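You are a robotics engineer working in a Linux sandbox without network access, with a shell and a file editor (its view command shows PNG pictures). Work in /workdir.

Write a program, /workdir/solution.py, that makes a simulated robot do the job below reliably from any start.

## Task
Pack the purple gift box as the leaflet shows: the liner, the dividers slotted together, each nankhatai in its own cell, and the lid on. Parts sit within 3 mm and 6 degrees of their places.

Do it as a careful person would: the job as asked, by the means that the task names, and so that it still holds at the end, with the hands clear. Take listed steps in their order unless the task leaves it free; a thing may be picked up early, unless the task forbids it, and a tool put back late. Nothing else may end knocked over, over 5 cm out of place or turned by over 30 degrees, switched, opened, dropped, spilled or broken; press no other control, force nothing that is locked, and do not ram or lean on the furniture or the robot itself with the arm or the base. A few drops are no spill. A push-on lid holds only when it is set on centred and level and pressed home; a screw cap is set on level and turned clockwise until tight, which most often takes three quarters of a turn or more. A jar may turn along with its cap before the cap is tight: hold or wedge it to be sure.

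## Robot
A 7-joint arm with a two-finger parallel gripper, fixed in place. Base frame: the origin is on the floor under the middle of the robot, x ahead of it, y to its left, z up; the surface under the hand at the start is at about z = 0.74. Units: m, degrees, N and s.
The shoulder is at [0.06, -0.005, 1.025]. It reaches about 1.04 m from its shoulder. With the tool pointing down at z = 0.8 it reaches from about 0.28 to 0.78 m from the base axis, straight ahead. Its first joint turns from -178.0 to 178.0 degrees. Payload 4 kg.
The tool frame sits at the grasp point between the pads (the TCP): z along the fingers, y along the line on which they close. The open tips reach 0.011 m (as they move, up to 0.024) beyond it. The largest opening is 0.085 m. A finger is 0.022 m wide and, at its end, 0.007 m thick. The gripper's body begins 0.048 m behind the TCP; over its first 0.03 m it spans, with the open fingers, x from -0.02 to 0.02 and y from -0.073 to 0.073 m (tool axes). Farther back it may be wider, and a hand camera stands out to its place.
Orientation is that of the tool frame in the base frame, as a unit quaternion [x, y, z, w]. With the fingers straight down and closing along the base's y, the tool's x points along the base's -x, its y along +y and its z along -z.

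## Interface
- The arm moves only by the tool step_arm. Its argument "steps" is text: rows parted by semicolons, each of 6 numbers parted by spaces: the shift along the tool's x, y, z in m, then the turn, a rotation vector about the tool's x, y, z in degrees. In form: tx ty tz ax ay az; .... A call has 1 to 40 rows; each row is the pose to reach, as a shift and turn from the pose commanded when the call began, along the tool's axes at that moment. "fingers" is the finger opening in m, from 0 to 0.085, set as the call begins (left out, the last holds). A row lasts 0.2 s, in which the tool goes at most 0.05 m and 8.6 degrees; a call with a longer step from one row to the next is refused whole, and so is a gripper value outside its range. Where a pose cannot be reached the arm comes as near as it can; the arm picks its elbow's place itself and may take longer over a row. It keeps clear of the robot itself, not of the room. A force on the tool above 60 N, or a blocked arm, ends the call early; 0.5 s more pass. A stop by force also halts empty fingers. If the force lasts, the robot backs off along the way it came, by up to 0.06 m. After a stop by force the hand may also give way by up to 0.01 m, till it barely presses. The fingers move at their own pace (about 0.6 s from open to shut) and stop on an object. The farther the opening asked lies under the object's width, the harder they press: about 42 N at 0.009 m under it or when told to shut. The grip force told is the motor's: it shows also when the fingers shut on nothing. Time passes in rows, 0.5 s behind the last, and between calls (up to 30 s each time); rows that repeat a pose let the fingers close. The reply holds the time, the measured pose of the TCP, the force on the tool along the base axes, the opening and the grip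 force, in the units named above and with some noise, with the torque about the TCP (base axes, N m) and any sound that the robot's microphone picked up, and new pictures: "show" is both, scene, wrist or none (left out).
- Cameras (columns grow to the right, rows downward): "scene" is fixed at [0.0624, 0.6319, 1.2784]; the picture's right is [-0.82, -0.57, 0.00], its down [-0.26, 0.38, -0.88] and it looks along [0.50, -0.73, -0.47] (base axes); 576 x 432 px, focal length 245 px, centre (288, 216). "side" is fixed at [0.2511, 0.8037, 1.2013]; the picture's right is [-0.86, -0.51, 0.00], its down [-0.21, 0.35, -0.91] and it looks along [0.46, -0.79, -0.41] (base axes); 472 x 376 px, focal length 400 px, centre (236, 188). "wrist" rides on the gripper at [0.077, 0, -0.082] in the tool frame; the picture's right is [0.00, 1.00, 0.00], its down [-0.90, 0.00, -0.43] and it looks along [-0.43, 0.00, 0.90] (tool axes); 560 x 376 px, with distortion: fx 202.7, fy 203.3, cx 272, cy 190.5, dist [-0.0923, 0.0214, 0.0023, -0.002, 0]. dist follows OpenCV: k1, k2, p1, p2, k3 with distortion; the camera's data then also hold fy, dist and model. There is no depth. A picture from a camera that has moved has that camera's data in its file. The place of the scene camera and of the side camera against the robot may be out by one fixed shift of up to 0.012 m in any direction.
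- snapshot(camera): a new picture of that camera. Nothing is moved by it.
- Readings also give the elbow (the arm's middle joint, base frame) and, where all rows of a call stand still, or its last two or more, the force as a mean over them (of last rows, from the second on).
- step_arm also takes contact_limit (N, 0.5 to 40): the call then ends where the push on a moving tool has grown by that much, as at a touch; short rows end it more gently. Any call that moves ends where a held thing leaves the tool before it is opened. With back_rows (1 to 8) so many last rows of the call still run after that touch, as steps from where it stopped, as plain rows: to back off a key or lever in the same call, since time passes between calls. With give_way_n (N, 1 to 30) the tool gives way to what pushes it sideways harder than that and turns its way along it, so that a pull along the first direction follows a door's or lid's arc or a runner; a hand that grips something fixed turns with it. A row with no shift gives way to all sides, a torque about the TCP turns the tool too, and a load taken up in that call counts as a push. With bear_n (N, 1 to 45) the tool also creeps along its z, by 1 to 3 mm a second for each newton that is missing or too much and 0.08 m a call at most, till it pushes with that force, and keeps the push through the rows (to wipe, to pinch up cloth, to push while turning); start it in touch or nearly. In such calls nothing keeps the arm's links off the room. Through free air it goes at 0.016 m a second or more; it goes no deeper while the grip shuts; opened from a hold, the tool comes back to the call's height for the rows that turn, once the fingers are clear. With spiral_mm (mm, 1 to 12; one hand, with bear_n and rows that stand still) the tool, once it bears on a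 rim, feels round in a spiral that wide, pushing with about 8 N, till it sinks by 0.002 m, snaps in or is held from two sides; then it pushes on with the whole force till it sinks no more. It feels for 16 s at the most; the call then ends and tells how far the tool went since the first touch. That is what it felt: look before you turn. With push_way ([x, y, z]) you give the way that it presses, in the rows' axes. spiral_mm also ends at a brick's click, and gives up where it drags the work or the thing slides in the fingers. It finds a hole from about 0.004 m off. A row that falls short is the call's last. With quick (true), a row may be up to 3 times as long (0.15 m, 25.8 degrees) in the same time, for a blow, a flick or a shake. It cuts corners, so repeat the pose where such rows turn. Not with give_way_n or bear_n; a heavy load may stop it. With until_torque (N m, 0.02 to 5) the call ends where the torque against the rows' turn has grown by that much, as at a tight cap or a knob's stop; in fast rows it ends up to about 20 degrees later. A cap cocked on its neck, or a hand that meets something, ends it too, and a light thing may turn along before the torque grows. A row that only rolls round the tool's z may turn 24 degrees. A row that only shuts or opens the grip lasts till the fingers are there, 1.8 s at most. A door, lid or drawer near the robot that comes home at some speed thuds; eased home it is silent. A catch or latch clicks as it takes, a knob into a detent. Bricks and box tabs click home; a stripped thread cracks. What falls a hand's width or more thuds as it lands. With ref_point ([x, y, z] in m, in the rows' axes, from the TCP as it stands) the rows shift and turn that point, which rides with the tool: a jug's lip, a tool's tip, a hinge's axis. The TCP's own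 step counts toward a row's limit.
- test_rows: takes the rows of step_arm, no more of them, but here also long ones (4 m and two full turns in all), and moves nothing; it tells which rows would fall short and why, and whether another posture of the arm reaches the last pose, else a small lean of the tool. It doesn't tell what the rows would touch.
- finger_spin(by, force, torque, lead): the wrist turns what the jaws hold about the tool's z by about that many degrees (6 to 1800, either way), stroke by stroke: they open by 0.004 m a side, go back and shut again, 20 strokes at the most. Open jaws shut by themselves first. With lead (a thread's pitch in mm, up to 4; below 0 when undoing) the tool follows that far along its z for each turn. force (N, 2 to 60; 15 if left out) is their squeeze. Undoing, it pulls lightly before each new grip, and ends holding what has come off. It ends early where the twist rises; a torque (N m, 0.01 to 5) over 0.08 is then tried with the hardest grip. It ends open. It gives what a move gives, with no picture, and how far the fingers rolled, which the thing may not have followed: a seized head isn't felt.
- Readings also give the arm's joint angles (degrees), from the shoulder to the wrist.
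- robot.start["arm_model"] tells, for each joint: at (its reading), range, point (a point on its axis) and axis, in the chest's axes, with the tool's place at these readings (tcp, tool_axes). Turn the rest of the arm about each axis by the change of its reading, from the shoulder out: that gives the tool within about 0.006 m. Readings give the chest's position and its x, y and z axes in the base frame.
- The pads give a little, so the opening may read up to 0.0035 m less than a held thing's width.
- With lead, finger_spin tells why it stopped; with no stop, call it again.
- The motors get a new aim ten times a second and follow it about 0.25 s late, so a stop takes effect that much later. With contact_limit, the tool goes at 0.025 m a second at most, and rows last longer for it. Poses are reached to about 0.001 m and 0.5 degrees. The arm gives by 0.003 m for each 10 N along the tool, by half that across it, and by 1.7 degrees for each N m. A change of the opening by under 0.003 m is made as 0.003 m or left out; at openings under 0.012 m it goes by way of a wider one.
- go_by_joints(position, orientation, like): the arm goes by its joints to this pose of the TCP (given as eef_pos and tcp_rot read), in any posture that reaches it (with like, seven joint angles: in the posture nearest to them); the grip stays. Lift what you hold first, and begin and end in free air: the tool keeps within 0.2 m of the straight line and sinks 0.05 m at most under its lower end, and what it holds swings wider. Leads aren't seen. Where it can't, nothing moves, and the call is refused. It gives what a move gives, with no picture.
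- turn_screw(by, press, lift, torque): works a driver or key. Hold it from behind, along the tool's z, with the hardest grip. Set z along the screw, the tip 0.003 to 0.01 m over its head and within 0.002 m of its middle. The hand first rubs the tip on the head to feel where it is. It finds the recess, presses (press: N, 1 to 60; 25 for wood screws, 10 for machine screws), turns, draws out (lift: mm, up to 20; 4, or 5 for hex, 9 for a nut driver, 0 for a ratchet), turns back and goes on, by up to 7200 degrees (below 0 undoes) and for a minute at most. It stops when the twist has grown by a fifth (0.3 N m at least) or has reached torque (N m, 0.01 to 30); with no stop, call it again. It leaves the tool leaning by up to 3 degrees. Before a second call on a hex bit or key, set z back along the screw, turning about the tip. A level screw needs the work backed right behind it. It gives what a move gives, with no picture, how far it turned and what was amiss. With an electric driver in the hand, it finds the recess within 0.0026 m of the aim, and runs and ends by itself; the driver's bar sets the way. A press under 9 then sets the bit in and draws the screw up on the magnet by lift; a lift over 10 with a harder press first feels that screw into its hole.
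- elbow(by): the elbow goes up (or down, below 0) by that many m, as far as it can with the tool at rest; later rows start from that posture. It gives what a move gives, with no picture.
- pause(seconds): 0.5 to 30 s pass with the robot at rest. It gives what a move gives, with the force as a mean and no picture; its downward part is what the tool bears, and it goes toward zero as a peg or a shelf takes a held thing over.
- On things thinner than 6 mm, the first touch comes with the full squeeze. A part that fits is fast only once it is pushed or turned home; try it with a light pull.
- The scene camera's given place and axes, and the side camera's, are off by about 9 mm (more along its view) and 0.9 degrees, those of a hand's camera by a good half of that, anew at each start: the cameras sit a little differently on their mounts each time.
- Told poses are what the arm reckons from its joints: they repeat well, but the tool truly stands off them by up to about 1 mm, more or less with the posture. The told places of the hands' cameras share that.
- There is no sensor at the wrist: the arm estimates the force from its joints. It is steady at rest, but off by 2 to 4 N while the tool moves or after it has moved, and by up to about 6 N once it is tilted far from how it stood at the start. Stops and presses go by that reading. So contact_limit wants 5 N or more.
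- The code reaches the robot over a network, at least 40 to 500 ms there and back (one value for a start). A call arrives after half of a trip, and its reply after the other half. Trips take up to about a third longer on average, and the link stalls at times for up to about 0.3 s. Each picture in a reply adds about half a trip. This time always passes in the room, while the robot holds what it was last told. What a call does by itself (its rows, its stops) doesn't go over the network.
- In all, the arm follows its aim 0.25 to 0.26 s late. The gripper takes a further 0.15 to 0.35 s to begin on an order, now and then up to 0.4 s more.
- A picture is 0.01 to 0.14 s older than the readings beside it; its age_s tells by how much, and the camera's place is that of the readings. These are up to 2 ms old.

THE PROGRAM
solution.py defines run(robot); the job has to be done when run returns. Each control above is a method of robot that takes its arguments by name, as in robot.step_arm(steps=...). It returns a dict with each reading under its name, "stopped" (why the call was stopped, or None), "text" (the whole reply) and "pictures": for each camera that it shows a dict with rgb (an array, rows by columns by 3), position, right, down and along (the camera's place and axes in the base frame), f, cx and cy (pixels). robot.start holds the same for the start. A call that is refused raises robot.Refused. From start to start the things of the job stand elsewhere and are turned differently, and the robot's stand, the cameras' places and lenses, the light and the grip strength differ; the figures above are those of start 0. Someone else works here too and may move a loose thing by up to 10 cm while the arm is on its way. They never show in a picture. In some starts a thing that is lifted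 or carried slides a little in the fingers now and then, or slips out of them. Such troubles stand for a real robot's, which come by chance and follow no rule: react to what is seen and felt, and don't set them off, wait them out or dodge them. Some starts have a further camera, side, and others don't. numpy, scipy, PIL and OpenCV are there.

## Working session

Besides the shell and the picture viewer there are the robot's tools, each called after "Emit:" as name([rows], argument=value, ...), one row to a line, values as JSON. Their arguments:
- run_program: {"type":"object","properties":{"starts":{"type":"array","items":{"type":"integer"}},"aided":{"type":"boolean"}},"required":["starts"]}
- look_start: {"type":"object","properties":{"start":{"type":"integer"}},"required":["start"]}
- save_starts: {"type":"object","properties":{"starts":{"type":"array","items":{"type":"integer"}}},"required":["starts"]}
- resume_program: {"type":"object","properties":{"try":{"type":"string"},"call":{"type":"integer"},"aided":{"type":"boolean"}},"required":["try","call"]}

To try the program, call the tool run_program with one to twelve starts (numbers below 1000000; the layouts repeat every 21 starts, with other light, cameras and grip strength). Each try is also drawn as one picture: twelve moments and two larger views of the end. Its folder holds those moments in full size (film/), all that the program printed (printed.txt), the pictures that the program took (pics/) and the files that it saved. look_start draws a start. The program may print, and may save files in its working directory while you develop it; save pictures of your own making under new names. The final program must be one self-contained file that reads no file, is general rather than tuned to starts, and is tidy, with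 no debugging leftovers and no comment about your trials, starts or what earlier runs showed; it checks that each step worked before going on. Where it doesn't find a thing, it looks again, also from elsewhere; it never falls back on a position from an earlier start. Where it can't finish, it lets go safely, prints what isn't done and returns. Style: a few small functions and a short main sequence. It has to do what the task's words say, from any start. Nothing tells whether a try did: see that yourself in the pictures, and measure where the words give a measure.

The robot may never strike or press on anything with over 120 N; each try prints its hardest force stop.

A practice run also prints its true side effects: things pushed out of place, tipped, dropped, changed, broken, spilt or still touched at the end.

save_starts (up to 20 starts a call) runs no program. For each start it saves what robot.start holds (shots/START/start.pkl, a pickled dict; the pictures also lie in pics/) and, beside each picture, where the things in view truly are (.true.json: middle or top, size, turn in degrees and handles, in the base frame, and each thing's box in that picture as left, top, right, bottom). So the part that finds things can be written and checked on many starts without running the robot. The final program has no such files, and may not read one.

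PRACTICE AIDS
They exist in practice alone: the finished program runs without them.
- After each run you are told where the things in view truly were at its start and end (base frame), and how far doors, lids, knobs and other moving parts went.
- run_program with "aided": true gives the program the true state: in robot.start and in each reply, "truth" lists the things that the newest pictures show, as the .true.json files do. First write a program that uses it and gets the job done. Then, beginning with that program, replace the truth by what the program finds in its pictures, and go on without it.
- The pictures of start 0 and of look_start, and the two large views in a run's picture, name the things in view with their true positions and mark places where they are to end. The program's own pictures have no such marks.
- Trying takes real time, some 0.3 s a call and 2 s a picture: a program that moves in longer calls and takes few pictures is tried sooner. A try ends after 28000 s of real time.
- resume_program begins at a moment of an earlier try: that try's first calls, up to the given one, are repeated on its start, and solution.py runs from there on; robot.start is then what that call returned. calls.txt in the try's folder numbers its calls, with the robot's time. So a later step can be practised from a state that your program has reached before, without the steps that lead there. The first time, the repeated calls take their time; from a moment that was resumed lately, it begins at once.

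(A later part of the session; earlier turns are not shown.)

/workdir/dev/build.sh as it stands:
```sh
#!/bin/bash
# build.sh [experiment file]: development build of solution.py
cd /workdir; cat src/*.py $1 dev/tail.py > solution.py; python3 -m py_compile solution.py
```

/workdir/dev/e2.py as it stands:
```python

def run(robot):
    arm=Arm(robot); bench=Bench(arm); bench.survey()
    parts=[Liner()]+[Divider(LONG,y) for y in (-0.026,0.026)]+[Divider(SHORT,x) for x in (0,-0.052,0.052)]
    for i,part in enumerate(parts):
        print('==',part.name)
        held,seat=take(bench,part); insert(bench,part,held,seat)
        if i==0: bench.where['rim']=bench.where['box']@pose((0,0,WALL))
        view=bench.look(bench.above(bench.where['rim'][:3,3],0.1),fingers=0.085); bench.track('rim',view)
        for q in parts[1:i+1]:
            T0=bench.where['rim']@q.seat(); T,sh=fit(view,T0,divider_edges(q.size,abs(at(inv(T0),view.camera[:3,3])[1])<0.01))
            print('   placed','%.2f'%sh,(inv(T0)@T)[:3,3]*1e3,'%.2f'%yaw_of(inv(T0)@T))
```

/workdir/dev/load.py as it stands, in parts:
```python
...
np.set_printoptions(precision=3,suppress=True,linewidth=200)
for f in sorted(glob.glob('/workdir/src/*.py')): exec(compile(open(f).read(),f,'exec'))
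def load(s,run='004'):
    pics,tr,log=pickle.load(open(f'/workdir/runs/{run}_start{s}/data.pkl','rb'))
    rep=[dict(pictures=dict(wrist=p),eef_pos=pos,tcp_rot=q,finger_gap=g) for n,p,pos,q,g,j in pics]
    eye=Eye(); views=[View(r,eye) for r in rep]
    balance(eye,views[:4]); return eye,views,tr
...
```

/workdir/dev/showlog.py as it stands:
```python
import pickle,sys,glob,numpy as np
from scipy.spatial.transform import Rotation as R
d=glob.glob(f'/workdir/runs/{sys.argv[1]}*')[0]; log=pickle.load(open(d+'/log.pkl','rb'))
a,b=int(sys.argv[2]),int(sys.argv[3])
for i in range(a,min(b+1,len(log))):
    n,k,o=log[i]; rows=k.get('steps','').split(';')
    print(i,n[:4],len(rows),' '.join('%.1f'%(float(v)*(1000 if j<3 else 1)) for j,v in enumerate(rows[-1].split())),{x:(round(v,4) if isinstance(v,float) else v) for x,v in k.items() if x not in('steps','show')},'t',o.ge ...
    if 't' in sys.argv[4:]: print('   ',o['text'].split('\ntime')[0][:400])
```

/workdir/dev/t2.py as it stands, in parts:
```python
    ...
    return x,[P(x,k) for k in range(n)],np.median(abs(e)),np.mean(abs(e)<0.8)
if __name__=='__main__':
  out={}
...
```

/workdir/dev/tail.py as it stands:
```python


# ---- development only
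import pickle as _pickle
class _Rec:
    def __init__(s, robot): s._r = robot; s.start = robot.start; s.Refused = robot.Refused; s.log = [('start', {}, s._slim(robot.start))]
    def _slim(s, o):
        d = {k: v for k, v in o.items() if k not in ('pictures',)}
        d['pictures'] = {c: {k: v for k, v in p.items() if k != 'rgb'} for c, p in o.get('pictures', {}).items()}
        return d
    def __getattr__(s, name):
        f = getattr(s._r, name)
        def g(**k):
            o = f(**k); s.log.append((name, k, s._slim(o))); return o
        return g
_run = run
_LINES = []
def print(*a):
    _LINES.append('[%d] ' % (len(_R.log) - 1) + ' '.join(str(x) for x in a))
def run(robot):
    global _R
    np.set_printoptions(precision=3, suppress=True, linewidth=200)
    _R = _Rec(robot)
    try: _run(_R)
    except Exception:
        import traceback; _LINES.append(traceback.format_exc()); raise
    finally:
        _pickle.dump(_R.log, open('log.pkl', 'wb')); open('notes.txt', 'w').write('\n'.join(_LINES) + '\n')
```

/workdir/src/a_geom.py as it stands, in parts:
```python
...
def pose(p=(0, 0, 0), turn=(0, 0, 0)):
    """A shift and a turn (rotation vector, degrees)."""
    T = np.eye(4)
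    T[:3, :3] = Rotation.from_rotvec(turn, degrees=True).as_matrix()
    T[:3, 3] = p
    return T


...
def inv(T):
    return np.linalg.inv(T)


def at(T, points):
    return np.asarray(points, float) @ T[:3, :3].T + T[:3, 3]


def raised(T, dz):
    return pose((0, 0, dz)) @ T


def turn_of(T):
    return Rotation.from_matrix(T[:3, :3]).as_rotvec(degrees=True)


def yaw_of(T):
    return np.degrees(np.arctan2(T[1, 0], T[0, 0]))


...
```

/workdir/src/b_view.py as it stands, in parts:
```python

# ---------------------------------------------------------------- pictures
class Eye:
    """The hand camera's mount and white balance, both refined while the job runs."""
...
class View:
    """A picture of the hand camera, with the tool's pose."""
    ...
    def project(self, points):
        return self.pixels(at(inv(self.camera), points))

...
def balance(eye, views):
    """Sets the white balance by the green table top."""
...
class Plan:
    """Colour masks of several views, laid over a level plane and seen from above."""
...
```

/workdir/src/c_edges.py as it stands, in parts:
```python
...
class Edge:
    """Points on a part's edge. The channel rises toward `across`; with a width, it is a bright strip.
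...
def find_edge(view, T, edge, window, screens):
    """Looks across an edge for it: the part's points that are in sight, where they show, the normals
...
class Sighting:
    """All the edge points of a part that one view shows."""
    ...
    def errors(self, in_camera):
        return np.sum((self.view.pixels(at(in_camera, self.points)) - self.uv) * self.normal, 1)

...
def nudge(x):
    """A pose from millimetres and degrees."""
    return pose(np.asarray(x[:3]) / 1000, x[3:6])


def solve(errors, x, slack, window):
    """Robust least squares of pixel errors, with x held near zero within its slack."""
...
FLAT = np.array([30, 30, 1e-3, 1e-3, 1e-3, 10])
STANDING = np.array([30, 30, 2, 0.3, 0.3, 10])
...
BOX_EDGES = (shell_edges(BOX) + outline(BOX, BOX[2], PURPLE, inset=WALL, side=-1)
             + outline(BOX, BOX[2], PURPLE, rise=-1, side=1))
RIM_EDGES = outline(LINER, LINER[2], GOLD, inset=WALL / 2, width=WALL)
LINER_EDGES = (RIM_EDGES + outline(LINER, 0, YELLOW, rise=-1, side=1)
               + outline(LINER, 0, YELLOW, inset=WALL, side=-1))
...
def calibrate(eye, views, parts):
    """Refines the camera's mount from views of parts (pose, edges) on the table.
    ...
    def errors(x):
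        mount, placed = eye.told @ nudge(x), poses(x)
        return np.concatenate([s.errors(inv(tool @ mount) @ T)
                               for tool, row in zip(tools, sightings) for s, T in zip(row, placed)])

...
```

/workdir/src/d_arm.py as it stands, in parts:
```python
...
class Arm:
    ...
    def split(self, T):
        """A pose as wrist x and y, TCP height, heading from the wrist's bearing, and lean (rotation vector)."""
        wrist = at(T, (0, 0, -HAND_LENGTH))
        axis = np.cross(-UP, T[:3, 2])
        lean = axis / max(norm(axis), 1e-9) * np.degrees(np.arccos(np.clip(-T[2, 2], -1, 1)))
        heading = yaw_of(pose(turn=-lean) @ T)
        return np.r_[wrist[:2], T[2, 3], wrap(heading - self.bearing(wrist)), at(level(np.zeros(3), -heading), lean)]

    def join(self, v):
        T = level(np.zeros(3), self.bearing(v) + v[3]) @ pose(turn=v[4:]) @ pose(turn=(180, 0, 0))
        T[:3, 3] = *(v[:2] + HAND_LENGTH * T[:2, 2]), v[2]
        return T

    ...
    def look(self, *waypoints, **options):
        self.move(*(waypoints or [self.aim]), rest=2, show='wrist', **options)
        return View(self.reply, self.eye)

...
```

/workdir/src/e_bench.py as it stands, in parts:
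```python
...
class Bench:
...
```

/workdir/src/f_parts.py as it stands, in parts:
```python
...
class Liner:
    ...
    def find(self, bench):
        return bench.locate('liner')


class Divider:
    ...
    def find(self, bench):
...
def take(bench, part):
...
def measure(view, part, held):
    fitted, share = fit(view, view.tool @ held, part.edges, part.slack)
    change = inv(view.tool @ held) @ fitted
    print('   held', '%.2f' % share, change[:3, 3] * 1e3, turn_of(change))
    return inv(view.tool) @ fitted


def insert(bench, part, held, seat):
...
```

Emit:
run_program(starts=[0])

```text
start 0: the program crashed; ended at 52 s after 17 calls; force stops 0; side effects: none; picture: runs/008_start0/film.png
truly, at the start (base frame, m): gift box middle [0.728, -0.001, 0.748], turned -85.0 degrees; gold liner middle [0.55, -0.29, 0.752], turned -87.0 degrees; long divider middle [0.608, -0.007, 0.755], turned -90.0 degrees; long divider middle [0.582, -0.007, 0.755], turned -90.0 degrees; short divider middle [0.556, -0.007, 0.755], turned -90.0 degrees; short divider middle [0.53, -0.006, 0.755], turned -90.0 degrees; short divider middle [0.504, -0.006, 0.755], turned -90.0 degrees; pistachio nankhatai middle [0.98, 0.367, 0.754], turned 56.0 degrees; pistachio nankhatai middle [0.677, 0.327, 0.758], turned 120.0 degrees; pistachio nankhatai middle [0.761, 0.335, 0.758], turned -176.0 degrees; pistachio nankhatai middle [0.639, 0.432, 0.754], turned -171.0 degrees; rose nankhatai middle [0.584, 0.26, 0.758], turned -90.0 degrees; rose nankhatai middle [0.652, 0.26, 0.758], turned -90.0 degrees; rose nankhatai middle [0.728, 0.173, 0.758], turned -35.0 degrees; rose nankhatai middle [0.889, 0.313, 0.754], turned -59.0 degrees; cocoa nankhatai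 middle [0.58, 0.334, 0.758], turned 20.0 degrees
truly, at the end (base frame, m): gift box middle [0.729, -0.001, 0.748], turned -86.0 degrees; gold liner middle [0.73, -0.001, 0.756], turned -85.0 degrees; long divider middle [0.608, -0.007, 0.755], turned -90.0 degrees; long divider middle [0.582, -0.007, 0.755], turned -90.0 degrees; short divider middle [0.556, -0.007, 0.755], turned -90.0 degrees; short divider middle [0.53, -0.006, 0.755], turned -90.0 degrees; short divider middle [0.504, -0.006, 0.755], turned -90.0 degrees; pistachio nankhatai middle [0.98, 0.367, 0.754], turned 56.0 degrees; pistachio nankhatai middle [0.677, 0.327, 0.758], turned 120.0 degrees; pistachio nankhatai middle [0.761, 0.335, 0.758], turned -176.0 degrees; pistachio nankhatai middle [0.639, 0.432, 0.754], turned -171.0 degrees; rose nankhatai middle [0.584, 0.26, 0.758], turned -90.0 degrees; rose nankhatai middle [0.652, 0.26, 0.758], turned -90.0 degrees; rose nankhatai middle [0.728, 0.173, 0.758], turned -35.0 degrees; rose nankhatai middle [0.889, 0.313, 0.754], turned -59.0 degrees; cocoa nankhatai middle [0.58, 0.334, 0.758], turned 20.0 degrees
Traceback (most recent call last):
  File "solution.py", line 854, in run
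    try: _run(_R)
         ~~~~^^^^
  File "solution.py", line 825, in run
    held,seat=take(bench,part); insert(bench,part,held,seat)
                                ~~~~~~^^^^^^^^^^^^^^^^^^^^^^
  File "solution.py", line 802, in insert
    view = bench.look(raised(bench.where[part.base] @ seat, part.entry + 0.008) @ inv(held))
  File "solution.py", line 664, in look
    return self.arm.look(*self.way(T), **options)
           ~~~~~~~~~~~~~^^^^^^^^^^^^^^^^^^^^^^^^^
  File "solution.py", line 545, in look
    self.move(*(waypoints or [self.aim]), rest=2, show='wrist', **options)
    ~~~~~~~~~^^^^^^^^^^^^^^^^^^^^^^^^^^^^^^^^^^^^^^^^^^^^^^^^^^^^^^^^^^^^^
  File "solution.py", line 542, in move
    raise Trouble(f"the arm stopped short: {self.reply['stopped'] or 'out of reach'}")
<run_path>.Trouble: the arm stopped short: stopped in row 12: the held thing left the tool; the commanded pose is now the measured one
```

```bash
cd /workdir && cat runs/008_start0/notes.txt
```

```text
[10] cal 0.9488372093023256 [-1.462 -1.164  4.861] [ 0.728 -0.001  0.74 ] 94.50778389698534
[10] leaflet 0.8666666666666667 [0.893 0.003 0.74 ] -83.88996269987148 136.1582
[10] == liner
[11]    track liner 0.99 [-0.002  0.32   0.   ] 0.00
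[11]    grip 22.1 [(np.float64(0.506), array([-52.,   0.,  -0.,   0.])), (np.float64(0.594), array([-85.,  -0.,  -0.,   0.]))]
[12]    take liner 0.93 [0.155 0.06  0.   ] [ 0.55 -0.29  0.74] 92.78375878396889
[15]    gap 0.0027 36.7
[17]    STOP stopped in row 12: the held thing left the tool; the commanded pose is now the measured one | 
Traceback (most recent call last):
  File "solution.py", line 854, in run
    try: _run(_R)
         ~~~~^^^^
  File "solution.py", line 825, in run
    held,seat=take(bench,part); insert(bench,part,held,seat)
                                ~~~~~~^^^^^^^^^^^^^^^^^^^^^^
  File "solution.py", line 802, in insert
    view = bench.look(raised(bench.where[part.base] @ seat, part.entry + 0.008) @ inv(held))
  File "solution.py", line 664, in look
    return self.arm.look(*self.way(T), **options)
           ~~~~~~~~~~~~~^^^^^^^^^^^^^^^^^^^^^^^^^
  File "solution.py", line 545, in look
    self.move(*(waypoints or [self.aim]), rest=2, show='wrist', **options)
    ~~~~~~~~~^^^^^^^^^^^^^^^^^^^^^^^^^^^^^^^^^^^^^^^^^^^^^^^^^^^^^^^^^^^^^
  File "solution.py", line 542, in move
    raise Trouble(f"the arm stopped short: {self.reply['stopped'] or 'out of reach'}")
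<run_path>.Trouble: the arm stopped short: stopped in row 12: the held thing left the tool; the commanded pose is now the measured one
```

```bash
cd /workdir && python3 dev/showlog.py 008 12 17 j; ls runs/008_start0/film runs/008_start0/pics | tr '\n' ' '
```

```text
12 step 11 -37.9 42.6 57.2 -9.9 -18.2 56.5 {'fingers': 0.024} t 42.7 [0.4705, -0.2929, 0.8128] F [0.8, -1.6, 0.6] gap 0.0236 0.1  [-35.6, 41.4, -0.1, 92.6, 0.4, 46.1, -51.9]
13 step 2 0.0 -0.0 18.8 0.0 -0.0 0.0 {} t 43.9 [0.4701, -0.2931, 0.794] F [1.1, -0.5, -0.5] gap 0.0236 0.0  [-35.6, 43.2, 0.0, 93.4, 0.3, 43.5, -51.7]
14 step 2 0.1 -0.2 15.9 0.0 -0.0 0.0 {'contact_limit': 10} t 45.3 [0.4705, -0.2935, 0.7781] F [1.3, -0.5, 1.5] gap 0.0236 0.0  [-35.5, 44.8, 0.1, 93.7, 0.2, 41.4, -51.6]
15 step 5 0.0 -0.0 0.0 0.0 -0.0 0.0 {'fingers': 0.0} t 47.5 [0.4704, -0.2935, 0.778] F [0.7, 0.2, 0.7] gap 0.0027 36.7  [-36.0, 44.8, -0.2, 93.9, -0.1, 41.2, -51.2]
16 step 4 0.0 -0.0 -30.0 0.0 0.0 -0.0 {} t 48.9 [0.47, -0.2936, 0.808] F [1.1, 0.3, -1.4] gap 0.0027 37.3  [-36.6, 41.8, -1.1, 92.9, 0.7, 45.2, -51.9]
17 step 12 -276.7 -192.5 6.5 0.1 -0.1 -1.8 {} t 51.8 [0.6494, -0.0078, 0.8025] F [1.5, -0.1, -1.9] gap 0.0 33.5 stopped in row 12: the held thing left the tool; the commanded pose is now the measured one [-0.7, 51.2, 0.4, 73.0, -0.4, 55.5, -84.1]
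runs/008_start0/film: 00_0s.png 01_7s.png 02_7s.png 03_13s.png 04_20s.png 05_26s.png 06_26s.png 07_40s.png 08_45s.png 09_52s.png 10_52s.png 11_52s.png  runs/008_start0/pics: 000_scene.json 000_scene.png 000_side.json 000_side.png 000_wrist.json 000_wrist.png 003_wrist.json 003_wrist.png 004_wrist.json 004_wrist.png 005_wrist.json 005_wrist.png 007_wrist.json 007_wrist.png 009_wrist.json 009_wrist.png 010_wrist.json 010_wrist.png 011_wrist.json 011_wrist.png 013_wrist.json 013_wrist.png 014_wrist.json 014_wrist.png 015_wrist.json 015_wrist.png 017_wrist.json 017_wrist.png 023_wrist.json 023_wrist.png 
```

View /workdir/runs/008_start0/film.png

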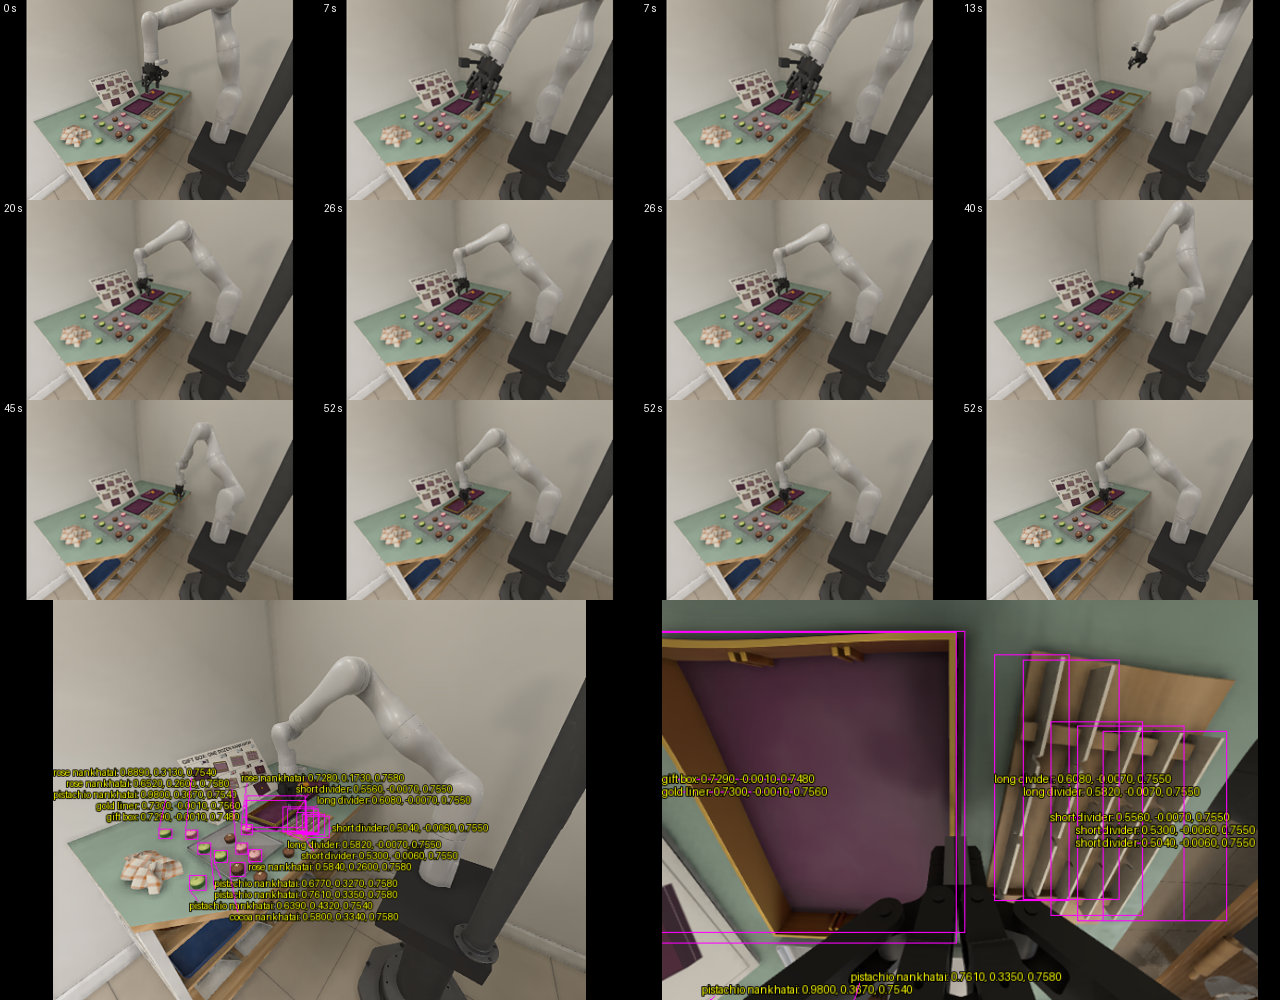

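```bash
cd /workdir && python3 - <<'E'
s=open('dev/e2.py').read()
s=s.replace("held,seat=take(bench,part); insert(bench,part,held,seat)","""held,seat=take(bench,part)
        if i==0:
            for k in range(3): held=measure(arm.look(raised(arm.aim,0.01)),part,held)
        insert(bench,part,held,seat)""")
open('dev/e2.py','w').write(s)
E
dev/build.sh dev/e2.py
```

```text
(no output)
```

Emit:
run_program(starts=[0,22])

```text
start 0: the program crashed; ended at 117 s after 53 calls; force stops 0; side effects: none; picture: runs/009_start0/film.png
truly, at the start (base frame, m): gift box middle [0.728, -0.001, 0.748], turned -85.0 degrees; gold liner middle [0.55, -0.29, 0.752], turned -87.0 degrees; long divider middle [0.608, -0.007, 0.755], turned -90.0 degrees; long divider middle [0.582, -0.007, 0.755], turned -90.0 degrees; short divider middle [0.556, -0.007, 0.755], turned -90.0 degrees; short divider middle [0.53, -0.006, 0.755], turned -90.0 degrees; short divider middle [0.504, -0.006, 0.755], turned -90.0 degrees; pistachio nankhatai middle [0.98, 0.367, 0.754], turned 56.0 degrees; pistachio nankhatai middle [0.677, 0.327, 0.758], turned 120.0 degrees; pistachio nankhatai middle [0.761, 0.335, 0.758], turned -176.0 degrees; pistachio nankhatai middle [0.639, 0.432, 0.754], turned -171.0 degrees; rose nankhatai middle [0.584, 0.26, 0.758], turned -90.0 degrees; rose nankhatai middle [0.652, 0.26, 0.758], turned -90.0 degrees; rose nankhatai middle [0.728, 0.173, 0.758], turned -35.0 degrees; rose nankhatai middle [0.889, 0.313, 0.754], turned -59.0 degrees; cocoa nankhatai middle [0.58, 0.334, 0.758], turned 20.0 degrees
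truly, at the end (base frame, m): gift box middle [0.728, -0.001, 0.748], turned -85.0 degrees; gold liner middle [0.728, -0.001, 0.756], turned -85.0 degrees; long divider middle [0.609, -0.007, 0.755], turned -90.0 degrees; long divider middle [0.754, 0.001, 0.753], turned 95.0 degrees; short divider middle [0.557, -0.007, 0.755], turned -90.0 degrees; short divider middle [0.531, -0.007, 0.755], turned -90.0 degrees; short divider middle [0.505, -0.006, 0.755], turned -90.0 degrees; pistachio nankhatai middle [0.98, 0.367, 0.754], turned 56.0 degrees; pistachio nankhatai middle [0.677, 0.327, 0.758], turned 120.0 degrees; pistachio nankhatai middle [0.761, 0.335, 0.758], turned -176.0 degrees; pistachio nankhatai middle [0.639, 0.432, 0.754], turned -171.0 degrees; rose nankhatai middle [0.584, 0.26, 0.758], turned -90.0 degrees; rose nankhatai middle [0.652, 0.26, 0.758], turned -90.0 degrees; rose nankhatai middle [0.728, 0.173, 0.758], turned -35.0 degrees; rose nankhatai middle [0.889, 0.313, 0.754], turned -59.0 degrees; cocoa nankhatai middle [0.58, 0.334, 0.758], turned 20.0 degrees
Traceback (most recent call last):
  File "solution.py", line 857, in run
    try: _run(_R)
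         ~~~~^^^^
  File "solution.py", line 825, in run
    held,seat=take(bench,part)
              ~~~~^^^^^^^^^^^^
  File "solution.py", line 778, in take
    source = part.find(bench)
  File "solution.py", line 733, in find
    return divider_in(view, rack, self.size)
  File "solution.py", line 753, in divider_in
    raise Trouble('no such divider stands in the rack')
<run_path>.Trouble: no such divider stands in the rack

start 22: the program crashed; ended at 140 s after 52 calls; force stops 0; side effects: none; picture: runs/009_start22/film.png
truly, at the start (base frame, m): gift box middle [0.742, -0.01, 0.748], turned -81.0 degrees; gold liner middle [0.576, -0.283, 0.752], turned -89.0 degrees; long divider middle [0.606, 0.002, 0.755], turned -90.0 degrees; long divider middle [0.58, 0.002, 0.755], turned -90.0 degrees; short divider middle [0.554, 0.002, 0.755], turned -90.0 degrees; short divider middle [0.528, 0.002, 0.755], turned -90.0 degrees; short divider middle [0.502, 0.002, 0.755], turned -90.0 degrees; pistachio nankhatai middle [0.588, 0.302, 0.758], turned 26.0 degrees; pistachio nankhatai middle [0.652, 0.33, 0.758], turned -90.0 degrees; pistachio nankhatai middle [0.635, 0.454, 0.754], turned -15.0 degrees; pistachio nankhatai middle [0.783, 0.317, 0.758], turned 29.0 degrees; rose nankhatai middle [0.488, 0.28, 0.754], turned 90.0 degrees; rose nankhatai middle [0.652, 0.26, 0.758], turned -90.0 degrees; rose nankhatai middle [0.756, 0.245, 0.758], turned -3.0 degrees; rose nankhatai middle [0.562, 0.402, 0.754], turned 148.0 degrees; cocoa nankhatai middle [0.509, 0.189, 0.754], turned 163.0 degrees
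truly, at the end (base frame, m): gift box middle [0.743, -0.01, 0.748], turned -81.0 degrees; gold liner middle [0.744, -0.01, 0.756], turned -81.0 degrees; long divider middle [0.606, 0.002, 0.755], turned -90.0 degrees; long divider middle [0.77, -0.007, 0.753], turned 99.0 degrees; short divider middle [0.554, 0.002, 0.755], turned -90.0 degrees; short divider middle [0.528, 0.002, 0.755], turned -90.0 degrees; short divider middle [0.502, 0.002, 0.755], turned -90.0 degrees; pistachio nankhatai middle [0.588, 0.302, 0.758], turned 26.0 degrees; pistachio nankhatai middle [0.652, 0.33, 0.758], turned -90.0 degrees; pistachio nankhatai middle [0.635, 0.454, 0.754], turned -15.0 degrees; pistachio nankhatai middle [0.783, 0.317, 0.758], turned 29.0 degrees; rose nankhatai middle [0.488, 0.28, 0.754], turned 90.0 degrees; rose nankhatai middle [0.652, 0.26, 0.758], turned -90.0 degrees; rose nankhatai middle [0.756, 0.245, 0.758], turned -3.0 degrees; rose nankhatai middle [0.562, 0.402, 0.754], turned 148.0 degrees; cocoa nankhatai middle [0.509, 0.189, 0.754], turned 163.0 degrees
Traceback (most recent call last):
  File "solution.py", line 857, in run
    try: _run(_R)
         ~~~~^^^^
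  File "solution.py", line 825, in run
    held,seat=take(bench,part)
              ~~~~^^^^^^^^^^^^
  File "solution.py", line 778, in take
    source = part.find(bench)
  File "solution.py", line 733, in find
    return divider_in(view, rack, self.size)
  File "solution.py", line 753, in divider_in
    raise Trouble('no such divider stands in the rack')
<run_path>.Trouble: no such divider stands in the rack
```

```bash
cd /workdir && for s in 0 22; do grep -v '^ \|^Trace' runs/009_start$s/notes.txt | sed 's/np.float64//g; s/array//g' | cut -c1-170 | head -70; done
```

```text
[10] cal 0.9348837209302325 [-1.443 -1.247  4.96 ] [ 0.728 -0.001  0.74 ] 94.49113871368512
[10] leaflet 0.837037037037037 [0.893 0.003 0.74 ] -83.90026182207147 136.99512
[10] == liner
[11]    track liner 0.99 [0.03  0.288 0.   ] 0.01
[11]    grip 22.1 [((0.506), ([-52.,   0.,  -0.,   0.])), ((0.594), ([-85.,   0.,   0.,   0.]))]
[12]    take liner 0.93 [0.215 0.18  0.   ] [ 0.549 -0.29   0.74 ] 92.79536256437686
[15]    gap 0.0027 36.7
[17]    held 0.89 [-0.495  1.058 -1.981] [-1.967 -0.436  0.679]
[18]    held 0.91 [0.121 0.119 0.092] [ 0.162 -0.013  0.049]
[19]    held 0.91 [0.05  0.032 0.036] [ 0.096 -0.006 -0.007]
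[20]    held 0.91 [ 0.077 -0.56   0.222] [ 0.612  0.304 -0.264]
[20]    track box 0.40 [ 2.185 -1.887  0.   ] -2.01
[27]    settle 6 [[0.16, 0.26], [0.16, 0.34], [0.26, 0.27], [0.26, 0.34]]
[28]   down 0.009 True [1.3, -1.7, -0.3] [[0.22, 0.18, 0.19], [0.06, 0.39, -0.11]]
[28]    held 0.93 [ 0.237 -0.033  1.033] [ 0.136  0.095 -0.111]
[29]   down 0.0005 True [1.1, -0.3, -0.2] [[-0.14, 0.05, 0.6], [-0.06, -0.05, 0.29]]
[29]    held 0.93 [ 0.19  -0.024  0.859] [ 0.209  0.108 -0.126]
[32]    track rim 0.56 [ 0.585 -0.408  0.   ] -0.25
[32] == long divider
[33]    divider 0.87202525 (([ 0.582, -0.006,  0.746]), (89.49999999999999))
[33]    grip 25.4 [((0.526), ([90.,  0.,  0.,  0.])), ((0.697), ([-86.,   0.,   0.,   0.]))]
[34]    take long divider 1.00 [-0.411  0.032  0.   ] [ 0.582 -0.007  0.746] 89.5988687564722
[37]    gap 0.002 36.2
[39]    held 0.67 [ 0.08  -0.195  0.005] [ 0.002 -0.    -0.507]
[39]    track rim 0.64 [0.352 0.605 0.   ] -0.32
[45]    settle 5 [[-0.18, -0.43], [-0.18, -0.43], [-0.1, -0.42], [-0.1, -0.42]]
[46]   down 0.02 True [-0.1, 0.7, 1.4] [[0.33, -0.01, -0.23], [0.33, 0.08, 0.04]]
[46]    held 0.83 [ 0.003 -0.182  0.004] [0.002 0.    0.117]
[47]   down 0.014 True [0.3, 1.1, -0.6] [[0.41, -0.32, 0.07], [0.41, -0.23, 0.34]]
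[47]    held 0.83 [-0.01  -0.195  0.005] [0.002 0.    0.101]
[48]   down 0.006 True [1.3, -0.8, 0.3] [[0.39, -0.51, -0.33], [0.39, -0.43, -0.06]]
[48]    held 0.81 [ 0.    -0.185  0.004] [0.002 0.    0.091]
[49]   down 0.0005 True [0.7, -0.7, 2.1] [[0.21, 0.34, 0.21], [0.21, 0.43, 0.2]]
[49]    held 0.81 [ 0.003 -0.182  0.004] [0.002 0.    0.089]
[52]    track rim 0.62 [-0.117 -0.941  0.   ] 0.63
[52]    placed 0.93 [ 1.077 -0.204  0.   ] 0.09
[52] == long divider
[53]    divider 0.7 False
<run_path>.Trouble: no such divider stands in the rack

[10] cal 0.9262672811059908 [-5.005  0.542  6.745] [ 0.742 -0.01   0.74 ] 98.9834024593715
[10] leaflet 0.9925925925925926 [0.884 0.037 0.74 ] -92.51845775313299 141.31445
[10] == liner
[11]    track liner 0.98 [-0.177 -0.229  0.   ] 0.04
[11]    grip 22.4 [((0.522), ([-56.,   0.,  -0.,   0.])), ((0.608), ([-79.,   0.,   0.,   0.]))]
[12]    take liner 0.80 [ 0.449 -0.345  0.   ] [ 0.576 -0.283  0.74 ] 91.27658455852492
[15]    gap 0.0029 25.1
[17]    held 0.90 [-0.39   0.96  -1.245] [-1.216 -0.285  0.559]
[18]    held 0.91 [-0.127  0.03  -0.435] [-0.153 -0.09   0.076]
[19]    held 0.91 [-0.017  0.021 -0.164] [ 0.018 -0.015  0.   ]
[20]    held 0.92 [ 0.427 -0.163  0.755] [ 0.954  0.397 -0.268]
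[20]    track box 1.00 [ 0.179 -0.992  0.   ] 0.10
[30]    settle 9 [[-0.38, 0.07], [-0.37, 0.01], [-0.46, 0.06], [-0.45, -0.01]]
[31]   down 0.009 True [0.5, 0.2, 1.5] [[0.05, 0.47, -0.24], [-0.02, 0.56, 0.16]]
[31]    held 0.92 [ 0.17  -0.157  0.973] [-0.139  0.026 -0.035]
[32]   down 0.0005 True [0.4, -1.3, 1.2] [[0.05, -0.13, -0.34], [-0.02, -0.05, 0.06]]
[32]    held 0.91 [ 0.084 -0.202  0.987] [-0.367  0.056 -0.047]
[35]    track rim 0.57 [ 1.678 -0.66   0.   ] -0.16
[35] == long divider
[36]    divider 0.8311038 (([0.581, 0.002, 0.746]), (89.99999999999999))
[36]    grip 28.5 [((0.525), ([91., -0., -3.,  0.])), ((0.708), ([-82.,   0.,  -3.,   0.]))]
[37]    take long divider 1.00 [-0.047  0.665  0.   ] [0.58  0.002 0.746] 89.92077278520568
[40]    gap 0.0019 24.2
[42]    held 0.79 [ 0.327 -0.186  0.013] [ 0.002 -0.    -0.406]
[42]    track rim 0.64 [0.992 0.027 0.   ] -0.22
[44]    settle 1 [[-0.01, 0.28], [-0.01, 0.27], [-0.06, 0.27], [-0.06, 0.27]]
[45]   down 0.02 True [-0.1, -0.7, 1.3] [[-0.37, 0.04, -0.27], [-0.37, -0.0, 0.1]]
[45]    held 0.95 [ 0.008 -0.196  0.012] [0.002 0.    0.146]
[46]   down 0.014 True [-1.5, 0.4, 1.7] [[0.15, 0.17, -0.27], [0.15, 0.12, 0.1]]
[46]    held 1.00 [ 0.184 -0.24   0.016] [0.002 0.    0.075]
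[47]   down 0.006 True [1.1, -0.5, 1.7] [[0.11, 0.58, -0.17], [0.12, 0.53, 0.2]]
[47]    held 1.00 [-0.105 -0.242  0.015] [0.002 0.    0.112]
[48]   down 0.0005 True [0.5, -1.4, 0.9] [[0.2, 0.46, 0.33], [0.2, 0.42, 0.7]]
[48]    held 1.00 [-0.057 -0.241  0.015] [0.002 0.    0.129]
[51]    track rim 0.57 [ 0.83  -0.611  0.   ] 0.30
[51]    placed 0.93 [ 0.599 -0.866  0.   ] 0.49
[51] == long divider
[52]    divider 0.7 False
<run_path>.Trouble: no such divider stands in the rack
```

```bash
cd /workdir && cat > dev/tail.py <<'E'


# ---- development only
import pickle as _pickle, os as _os, time as _time
_FITS = []
class _Rec:
    def __init__(s, robot): s._r = robot; s.start = robot.start; s.Refused = robot.Refused; s.log = [('start', {}, s._slim(robot.start))]
    def _slim(s, o):
        d = {k: v for k, v in o.items() if k not in ('pictures',)}
        d['pictures'] = {c: {k: v for k, v in p.items() if k != 'rgb'} for c, p in o.get('pictures', {}).items()}
        if _B: d['state'] = dict(eye=dict(vars(_B[0].arm.eye)), where=dict(_B[0].where), leaflet=getattr(_B[0], 'leaflet', None))
        return d
    def __getattr__(s, name):
        f = getattr(s._r, name)
        def g(**k):
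            o = f(**k); s.log.append((name, k, s._slim(o)))
            for p in o.get('pictures', {}).values(): p['call'] = len(s.log) - 1
            return o
        return g
_B = []
_init = Bench.__init__
def _new(self, *a): _init(self, *a); _B.append(self)
Bench.__init__ = _new
_fit = fit
def fit(view, T, edges, slack=FLAT, screens=(), *a, **k):
    out = _fit(view, T, edges, slack, screens, *a, **k)
    _FITS.append((view.picture.get('call'), T, out[0], out[1], [vars(e) for e in edges], slack, screens)); return out
_run = run
_LINES = []
def print(*a):
    _LINES.append('[%d] ' % (len(_R.log) - 1) + ' '.join(str(x) for x in a).replace('np.float64', '').replace('np.float32', '').replace('array', ''))
def run(robot):
    global _R
    np.set_printoptions(precision=3, suppress=True, linewidth=200)
    _R = _Rec(robot)
    try: _run(_R)
    except Exception:
        import traceback; _LINES.append('CRASH ' + ' | '.join(l.strip() for l in traceback.format_exc().splitlines()[-9:] if '^' not in l and '~' not in l))
    finally:
        _pickle.dump(_R.log, open('log.pkl', 'wb')); _pickle.dump(_FITS, open('fits.pkl', 'wb')); open('notes.txt', 'w').write('\n'.join(_LINES) + '\n')
E
cat > dev/rl.py <<'E'
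import sys,glob,pickle,json,numpy as np,cv2
np.set_printoptions(precision=3,suppress=True,linewidth=200)
for f in sorted(glob.glob('/workdir/src/*.py')): exec(compile(open(f).read(),f,'exec'))
class Run:
    def __init__(s,name):
        s.d=sorted(glob.glob(f'/workdir/runs/{name}'))[-1]; s.log=pickle.load(open(s.d+'/log.pkl','rb'))
        calls=[i for i,l in enumerate(s.log) if 'wrist' in l[2]['pictures']]; s.files=dict(zip(calls,sorted(glob.glob(s.d+'/pics/*_wrist.png'))))
        try: s.fits=pickle.load(open(s.d+'/fits.pkl','rb'))
        except Exception: s.fits=[]
        s.eye=Eye(); st=s.log[-1][2].get('state')
        if st: s.eye.__dict__.update(st['eye'])
    def view(s,i):
        o=dict(s.log[i][2]); p=dict(o['pictures']['wrist']); p['rgb']=cv2.imread(s.files[i])[...,::-1]; o['pictures']=dict(wrist=p); return View(o,s.eye)
    def where(s,i): return s.log[min(i+1,len(s.log)-1)][2]['state']['where']
    def edges(s,es):
        out=[]
        for e in es: x=Edge.__new__(Edge); x.__dict__.update(e); out.append(x)
        return out
def canvas(v,k=2,gain=1.0): return cv2.resize(np.clip(v.raw[...,::-1]*gain,0,255).astype('u1'),None,fx=k,fy=k,interpolation=cv2.INTER_CUBIC)
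def dots(im,uv,col,k=2,r=1):
    for p in np.reshape(uv,(-1,2)): cv2.circle(im,(int(round((p[0]+.5)*k-.5)),int(round((p[1]+.5)*k-.5))),r,col,-1)
def overlay(im,v,T,edges,screens=(),k=2):
    for e in edges:
        h=find_edge(v,T,e,1.5,screens)
        if h:
            p,uv,n,ok=h; pr=v.project(at(T,p)); good=ok&(abs(np.sum((pr-uv)*n,1))<0.8)
            dots(im,pr[good],(0,255,0),k); dots(im,pr[~good],(0,0,255),k)
def sheet(ims,cols,out='/workdir/v/a.png'):
    ims=list(ims)
    while len(ims)%cols: ims.append(np.zeros_like(ims[0]))
    cv2.imwrite(out,np.vstack([np.hstack(ims[i:i+cols]) for i in range(0,len(ims),cols)]))
E
cat > dev/ov.py <<'E'
exec(open('/workdir/dev/rl.py').read())
# ov.py cols scale run:call[:n] ...
cols,k=int(sys.argv[1]),float(sys.argv[2]); ims=[]
for a in sys.argv[3:]:
    name,calls=a.split(':'); r=Run(name.replace('/','_start'))
    for c in map(int,calls.split(',')):
        v=r.view(c); im=canvas(v,k)
        for call,T0,T,sh,es,slack,screens in r.fits:
            if call==c: overlay(im,v,T,r.edges(es),screens,k)
        cv2.putText(im,f'{name}:{c}',(4,14),0,0.5,(0,0,255),1); ims.append(im)
sheet(ims,cols)
E
python3 dev/ov.py 3 1.15 009/0:20,28,32,39,49,53 009/22:20,35,42
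```

```text
(no output)
```

View /workdir/v/a.png

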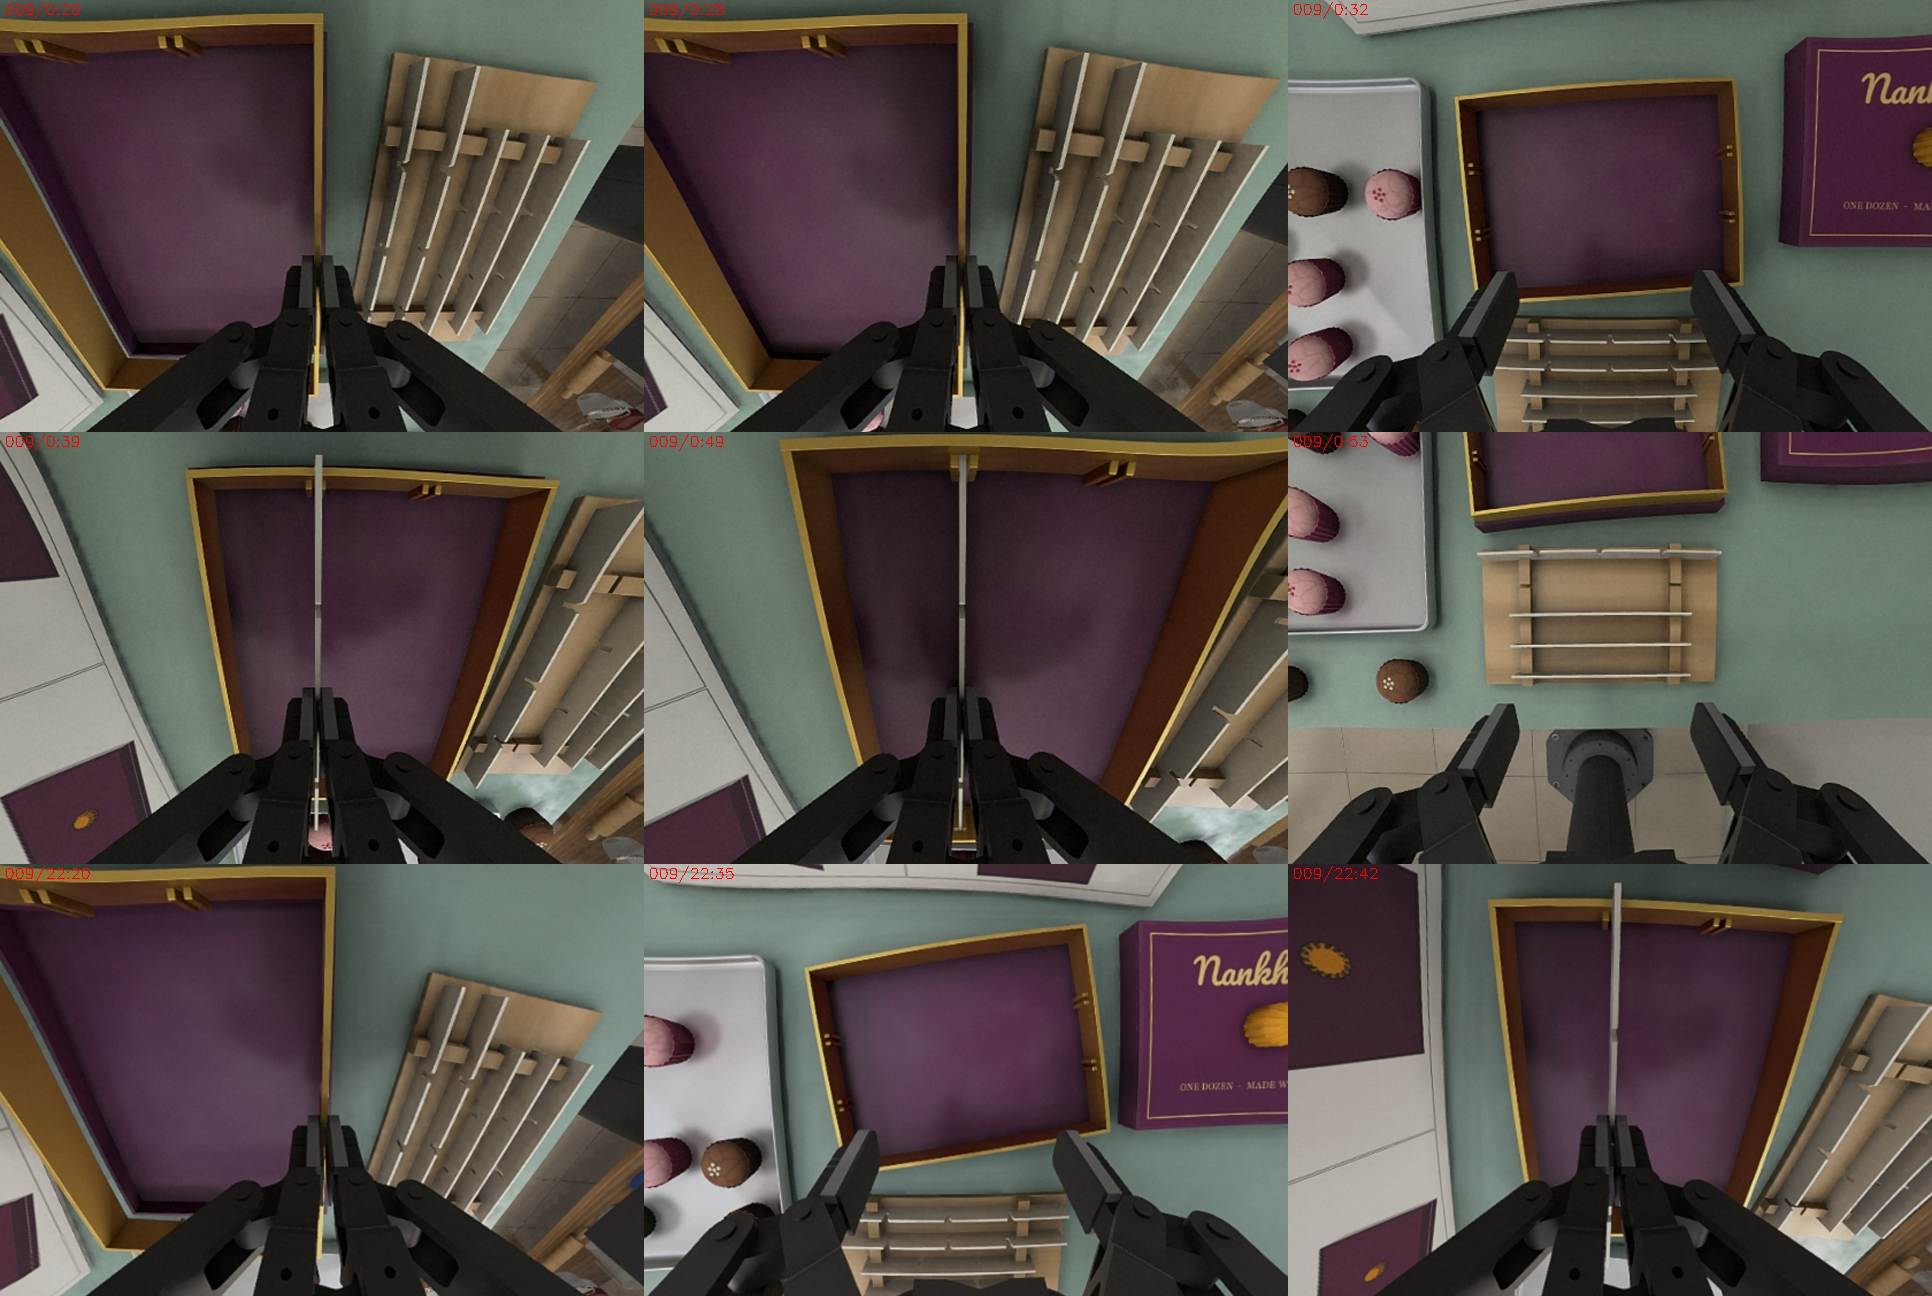

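```bash
cd /workdir && cat > dev/t7.py <<'E'
exec(open('/workdir/dev/rl.py').read())
import ast,re
def prep(name):
    r=Run(name); views=[r.view(i) for i in range(2,11)]; balance(r.eye,views[:3])
    P=Plan(views[:3],(0.6,0.1),0.72,0.752,0.004); Ts,sh=calibrate(r.eye,views[3:],[(P.find('box'),BOX_EDGES),(P.find('liner'),LINER_EDGES)]); return r,Ts
if __name__=='__main__':
  for name,calls in (('009_start0',(32,39,46,49,52)),('009_start22',(35,42,45,48,51))):
    r,(B,L)=prep(name); pickle.dump((vars(r.eye),B,L),open(f'/tmp/{name}.pkl','wb')); print(B[:3,3])
    T=B@pose((0,0,0.004)); V=[r.view(c) for c in calls]
    for v in V:
        T1,sh=fit(v,T,RIM_EDGES); T2,sh2=fit(v,T,RIM_EDGES,STANDING); print('flat %.2f'%sh,(inv(T)@T1)[:3,3]*1e3,'%.2f'%yaw_of(inv(T)@T1),'standing %.2f'%sh2,(inv(T)@T2)[:3,3]*1e3,turn_of(inv(T)@T2))
    x=np.zeros(6)
    for w in (4,2,1.5):
        S=[Sighting(v,T@nudge([*x[:3],0,0,x[3]])@np.diag([1+x[4]/209.6,1+x[5]/157.6,1,1]),RIM_EDGES,w) for v in V]
        err=lambda x:np.concatenate([s.errors(inv(s.view.camera)@T@nudge([*x[:3],0,0,x[3]])@np.diag([1+x[4]/209.6,1+x[5]/157.6,1,1])) for s in S])
        x=solve(err,x,np.full(6,30.),w)
    print('joint',x,np.median(abs(err(x))))
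    ims=[]
    for v in V[1:4:2]:
        im=canvas(v,1.7); overlay(im,v,fit(v,T,RIM_EDGES)[0],RIM_EDGES,k=1.7); ims.append(im)
    sheet(ims,2,f'/tmp/{name}.png')
  cv2.imwrite('/workdir/v/a.png',np.vstack([cv2.imread(f'/tmp/009_start{s}.png') for s in (0,22)]))
E
OMP_NUM_THREADS=1 python3 dev/t7.py
```

```text
[ 0.728 -0.001  0.74 ]
flat 1.00 [ 0.279 -0.056  0.   ] -0.26 standing 1.00 [ 0.283 -0.025  0.181] [ 0.015  0.011 -0.268]
flat 0.99 [0.829 0.174 0.   ] -0.31 standing 0.99 [0.879 0.126 0.197] [ 0.014  0.028 -0.327]
flat 1.00 [0.739 0.172 0.   ] -0.31 standing 1.00 [0.788 0.167 0.159] [ 0.022  0.056 -0.338]
flat 0.94 [0.589 0.367 0.   ] 0.28 standing 1.00 [0.642 0.409 0.099] [0.017 0.092 0.26 ]
flat 1.00 [ 0.157  0.203 -0.   ] 0.31 standing 1.00 [ 0.159  0.188 -0.062] [ 0.023 -0.004  0.308]
joint [ 0.455  0.042  0.664 -0.292 -0.964 -0.617] 0.16830857956604017
[ 0.742 -0.01   0.74 ]
flat 1.00 [-1.157 -1.064  0.   ] -0.05 standing 1.00 [-1.165 -1.04   0.165] [ 0.022 -0.022 -0.057]
flat 0.96 [-0.826 -0.513  0.   ] -0.10 standing 0.99 [-0.707 -0.426  0.37 ] [-0.007  0.037 -0.117]
flat 1.00 [-0.665 -0.485  0.   ] -0.09 standing 1.00 [-0.631 -0.506  0.082] [ 0.006  0.026 -0.098]
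flat 0.81 [-0.546 -0.734  0.   ] 0.21 standing 0.95 [-0.451 -0.65   0.217] [0.011 0.046 0.188]
flat 1.00 [-1.135 -1.233  0.   ] 0.18 standing 1.00 [-1.131 -1.217  0.129] [ 0.023 -0.008  0.18 ]
joint [-1.009 -0.979  1.075 -0.065 -1.271 -1.009] 0.18965995215514495
```

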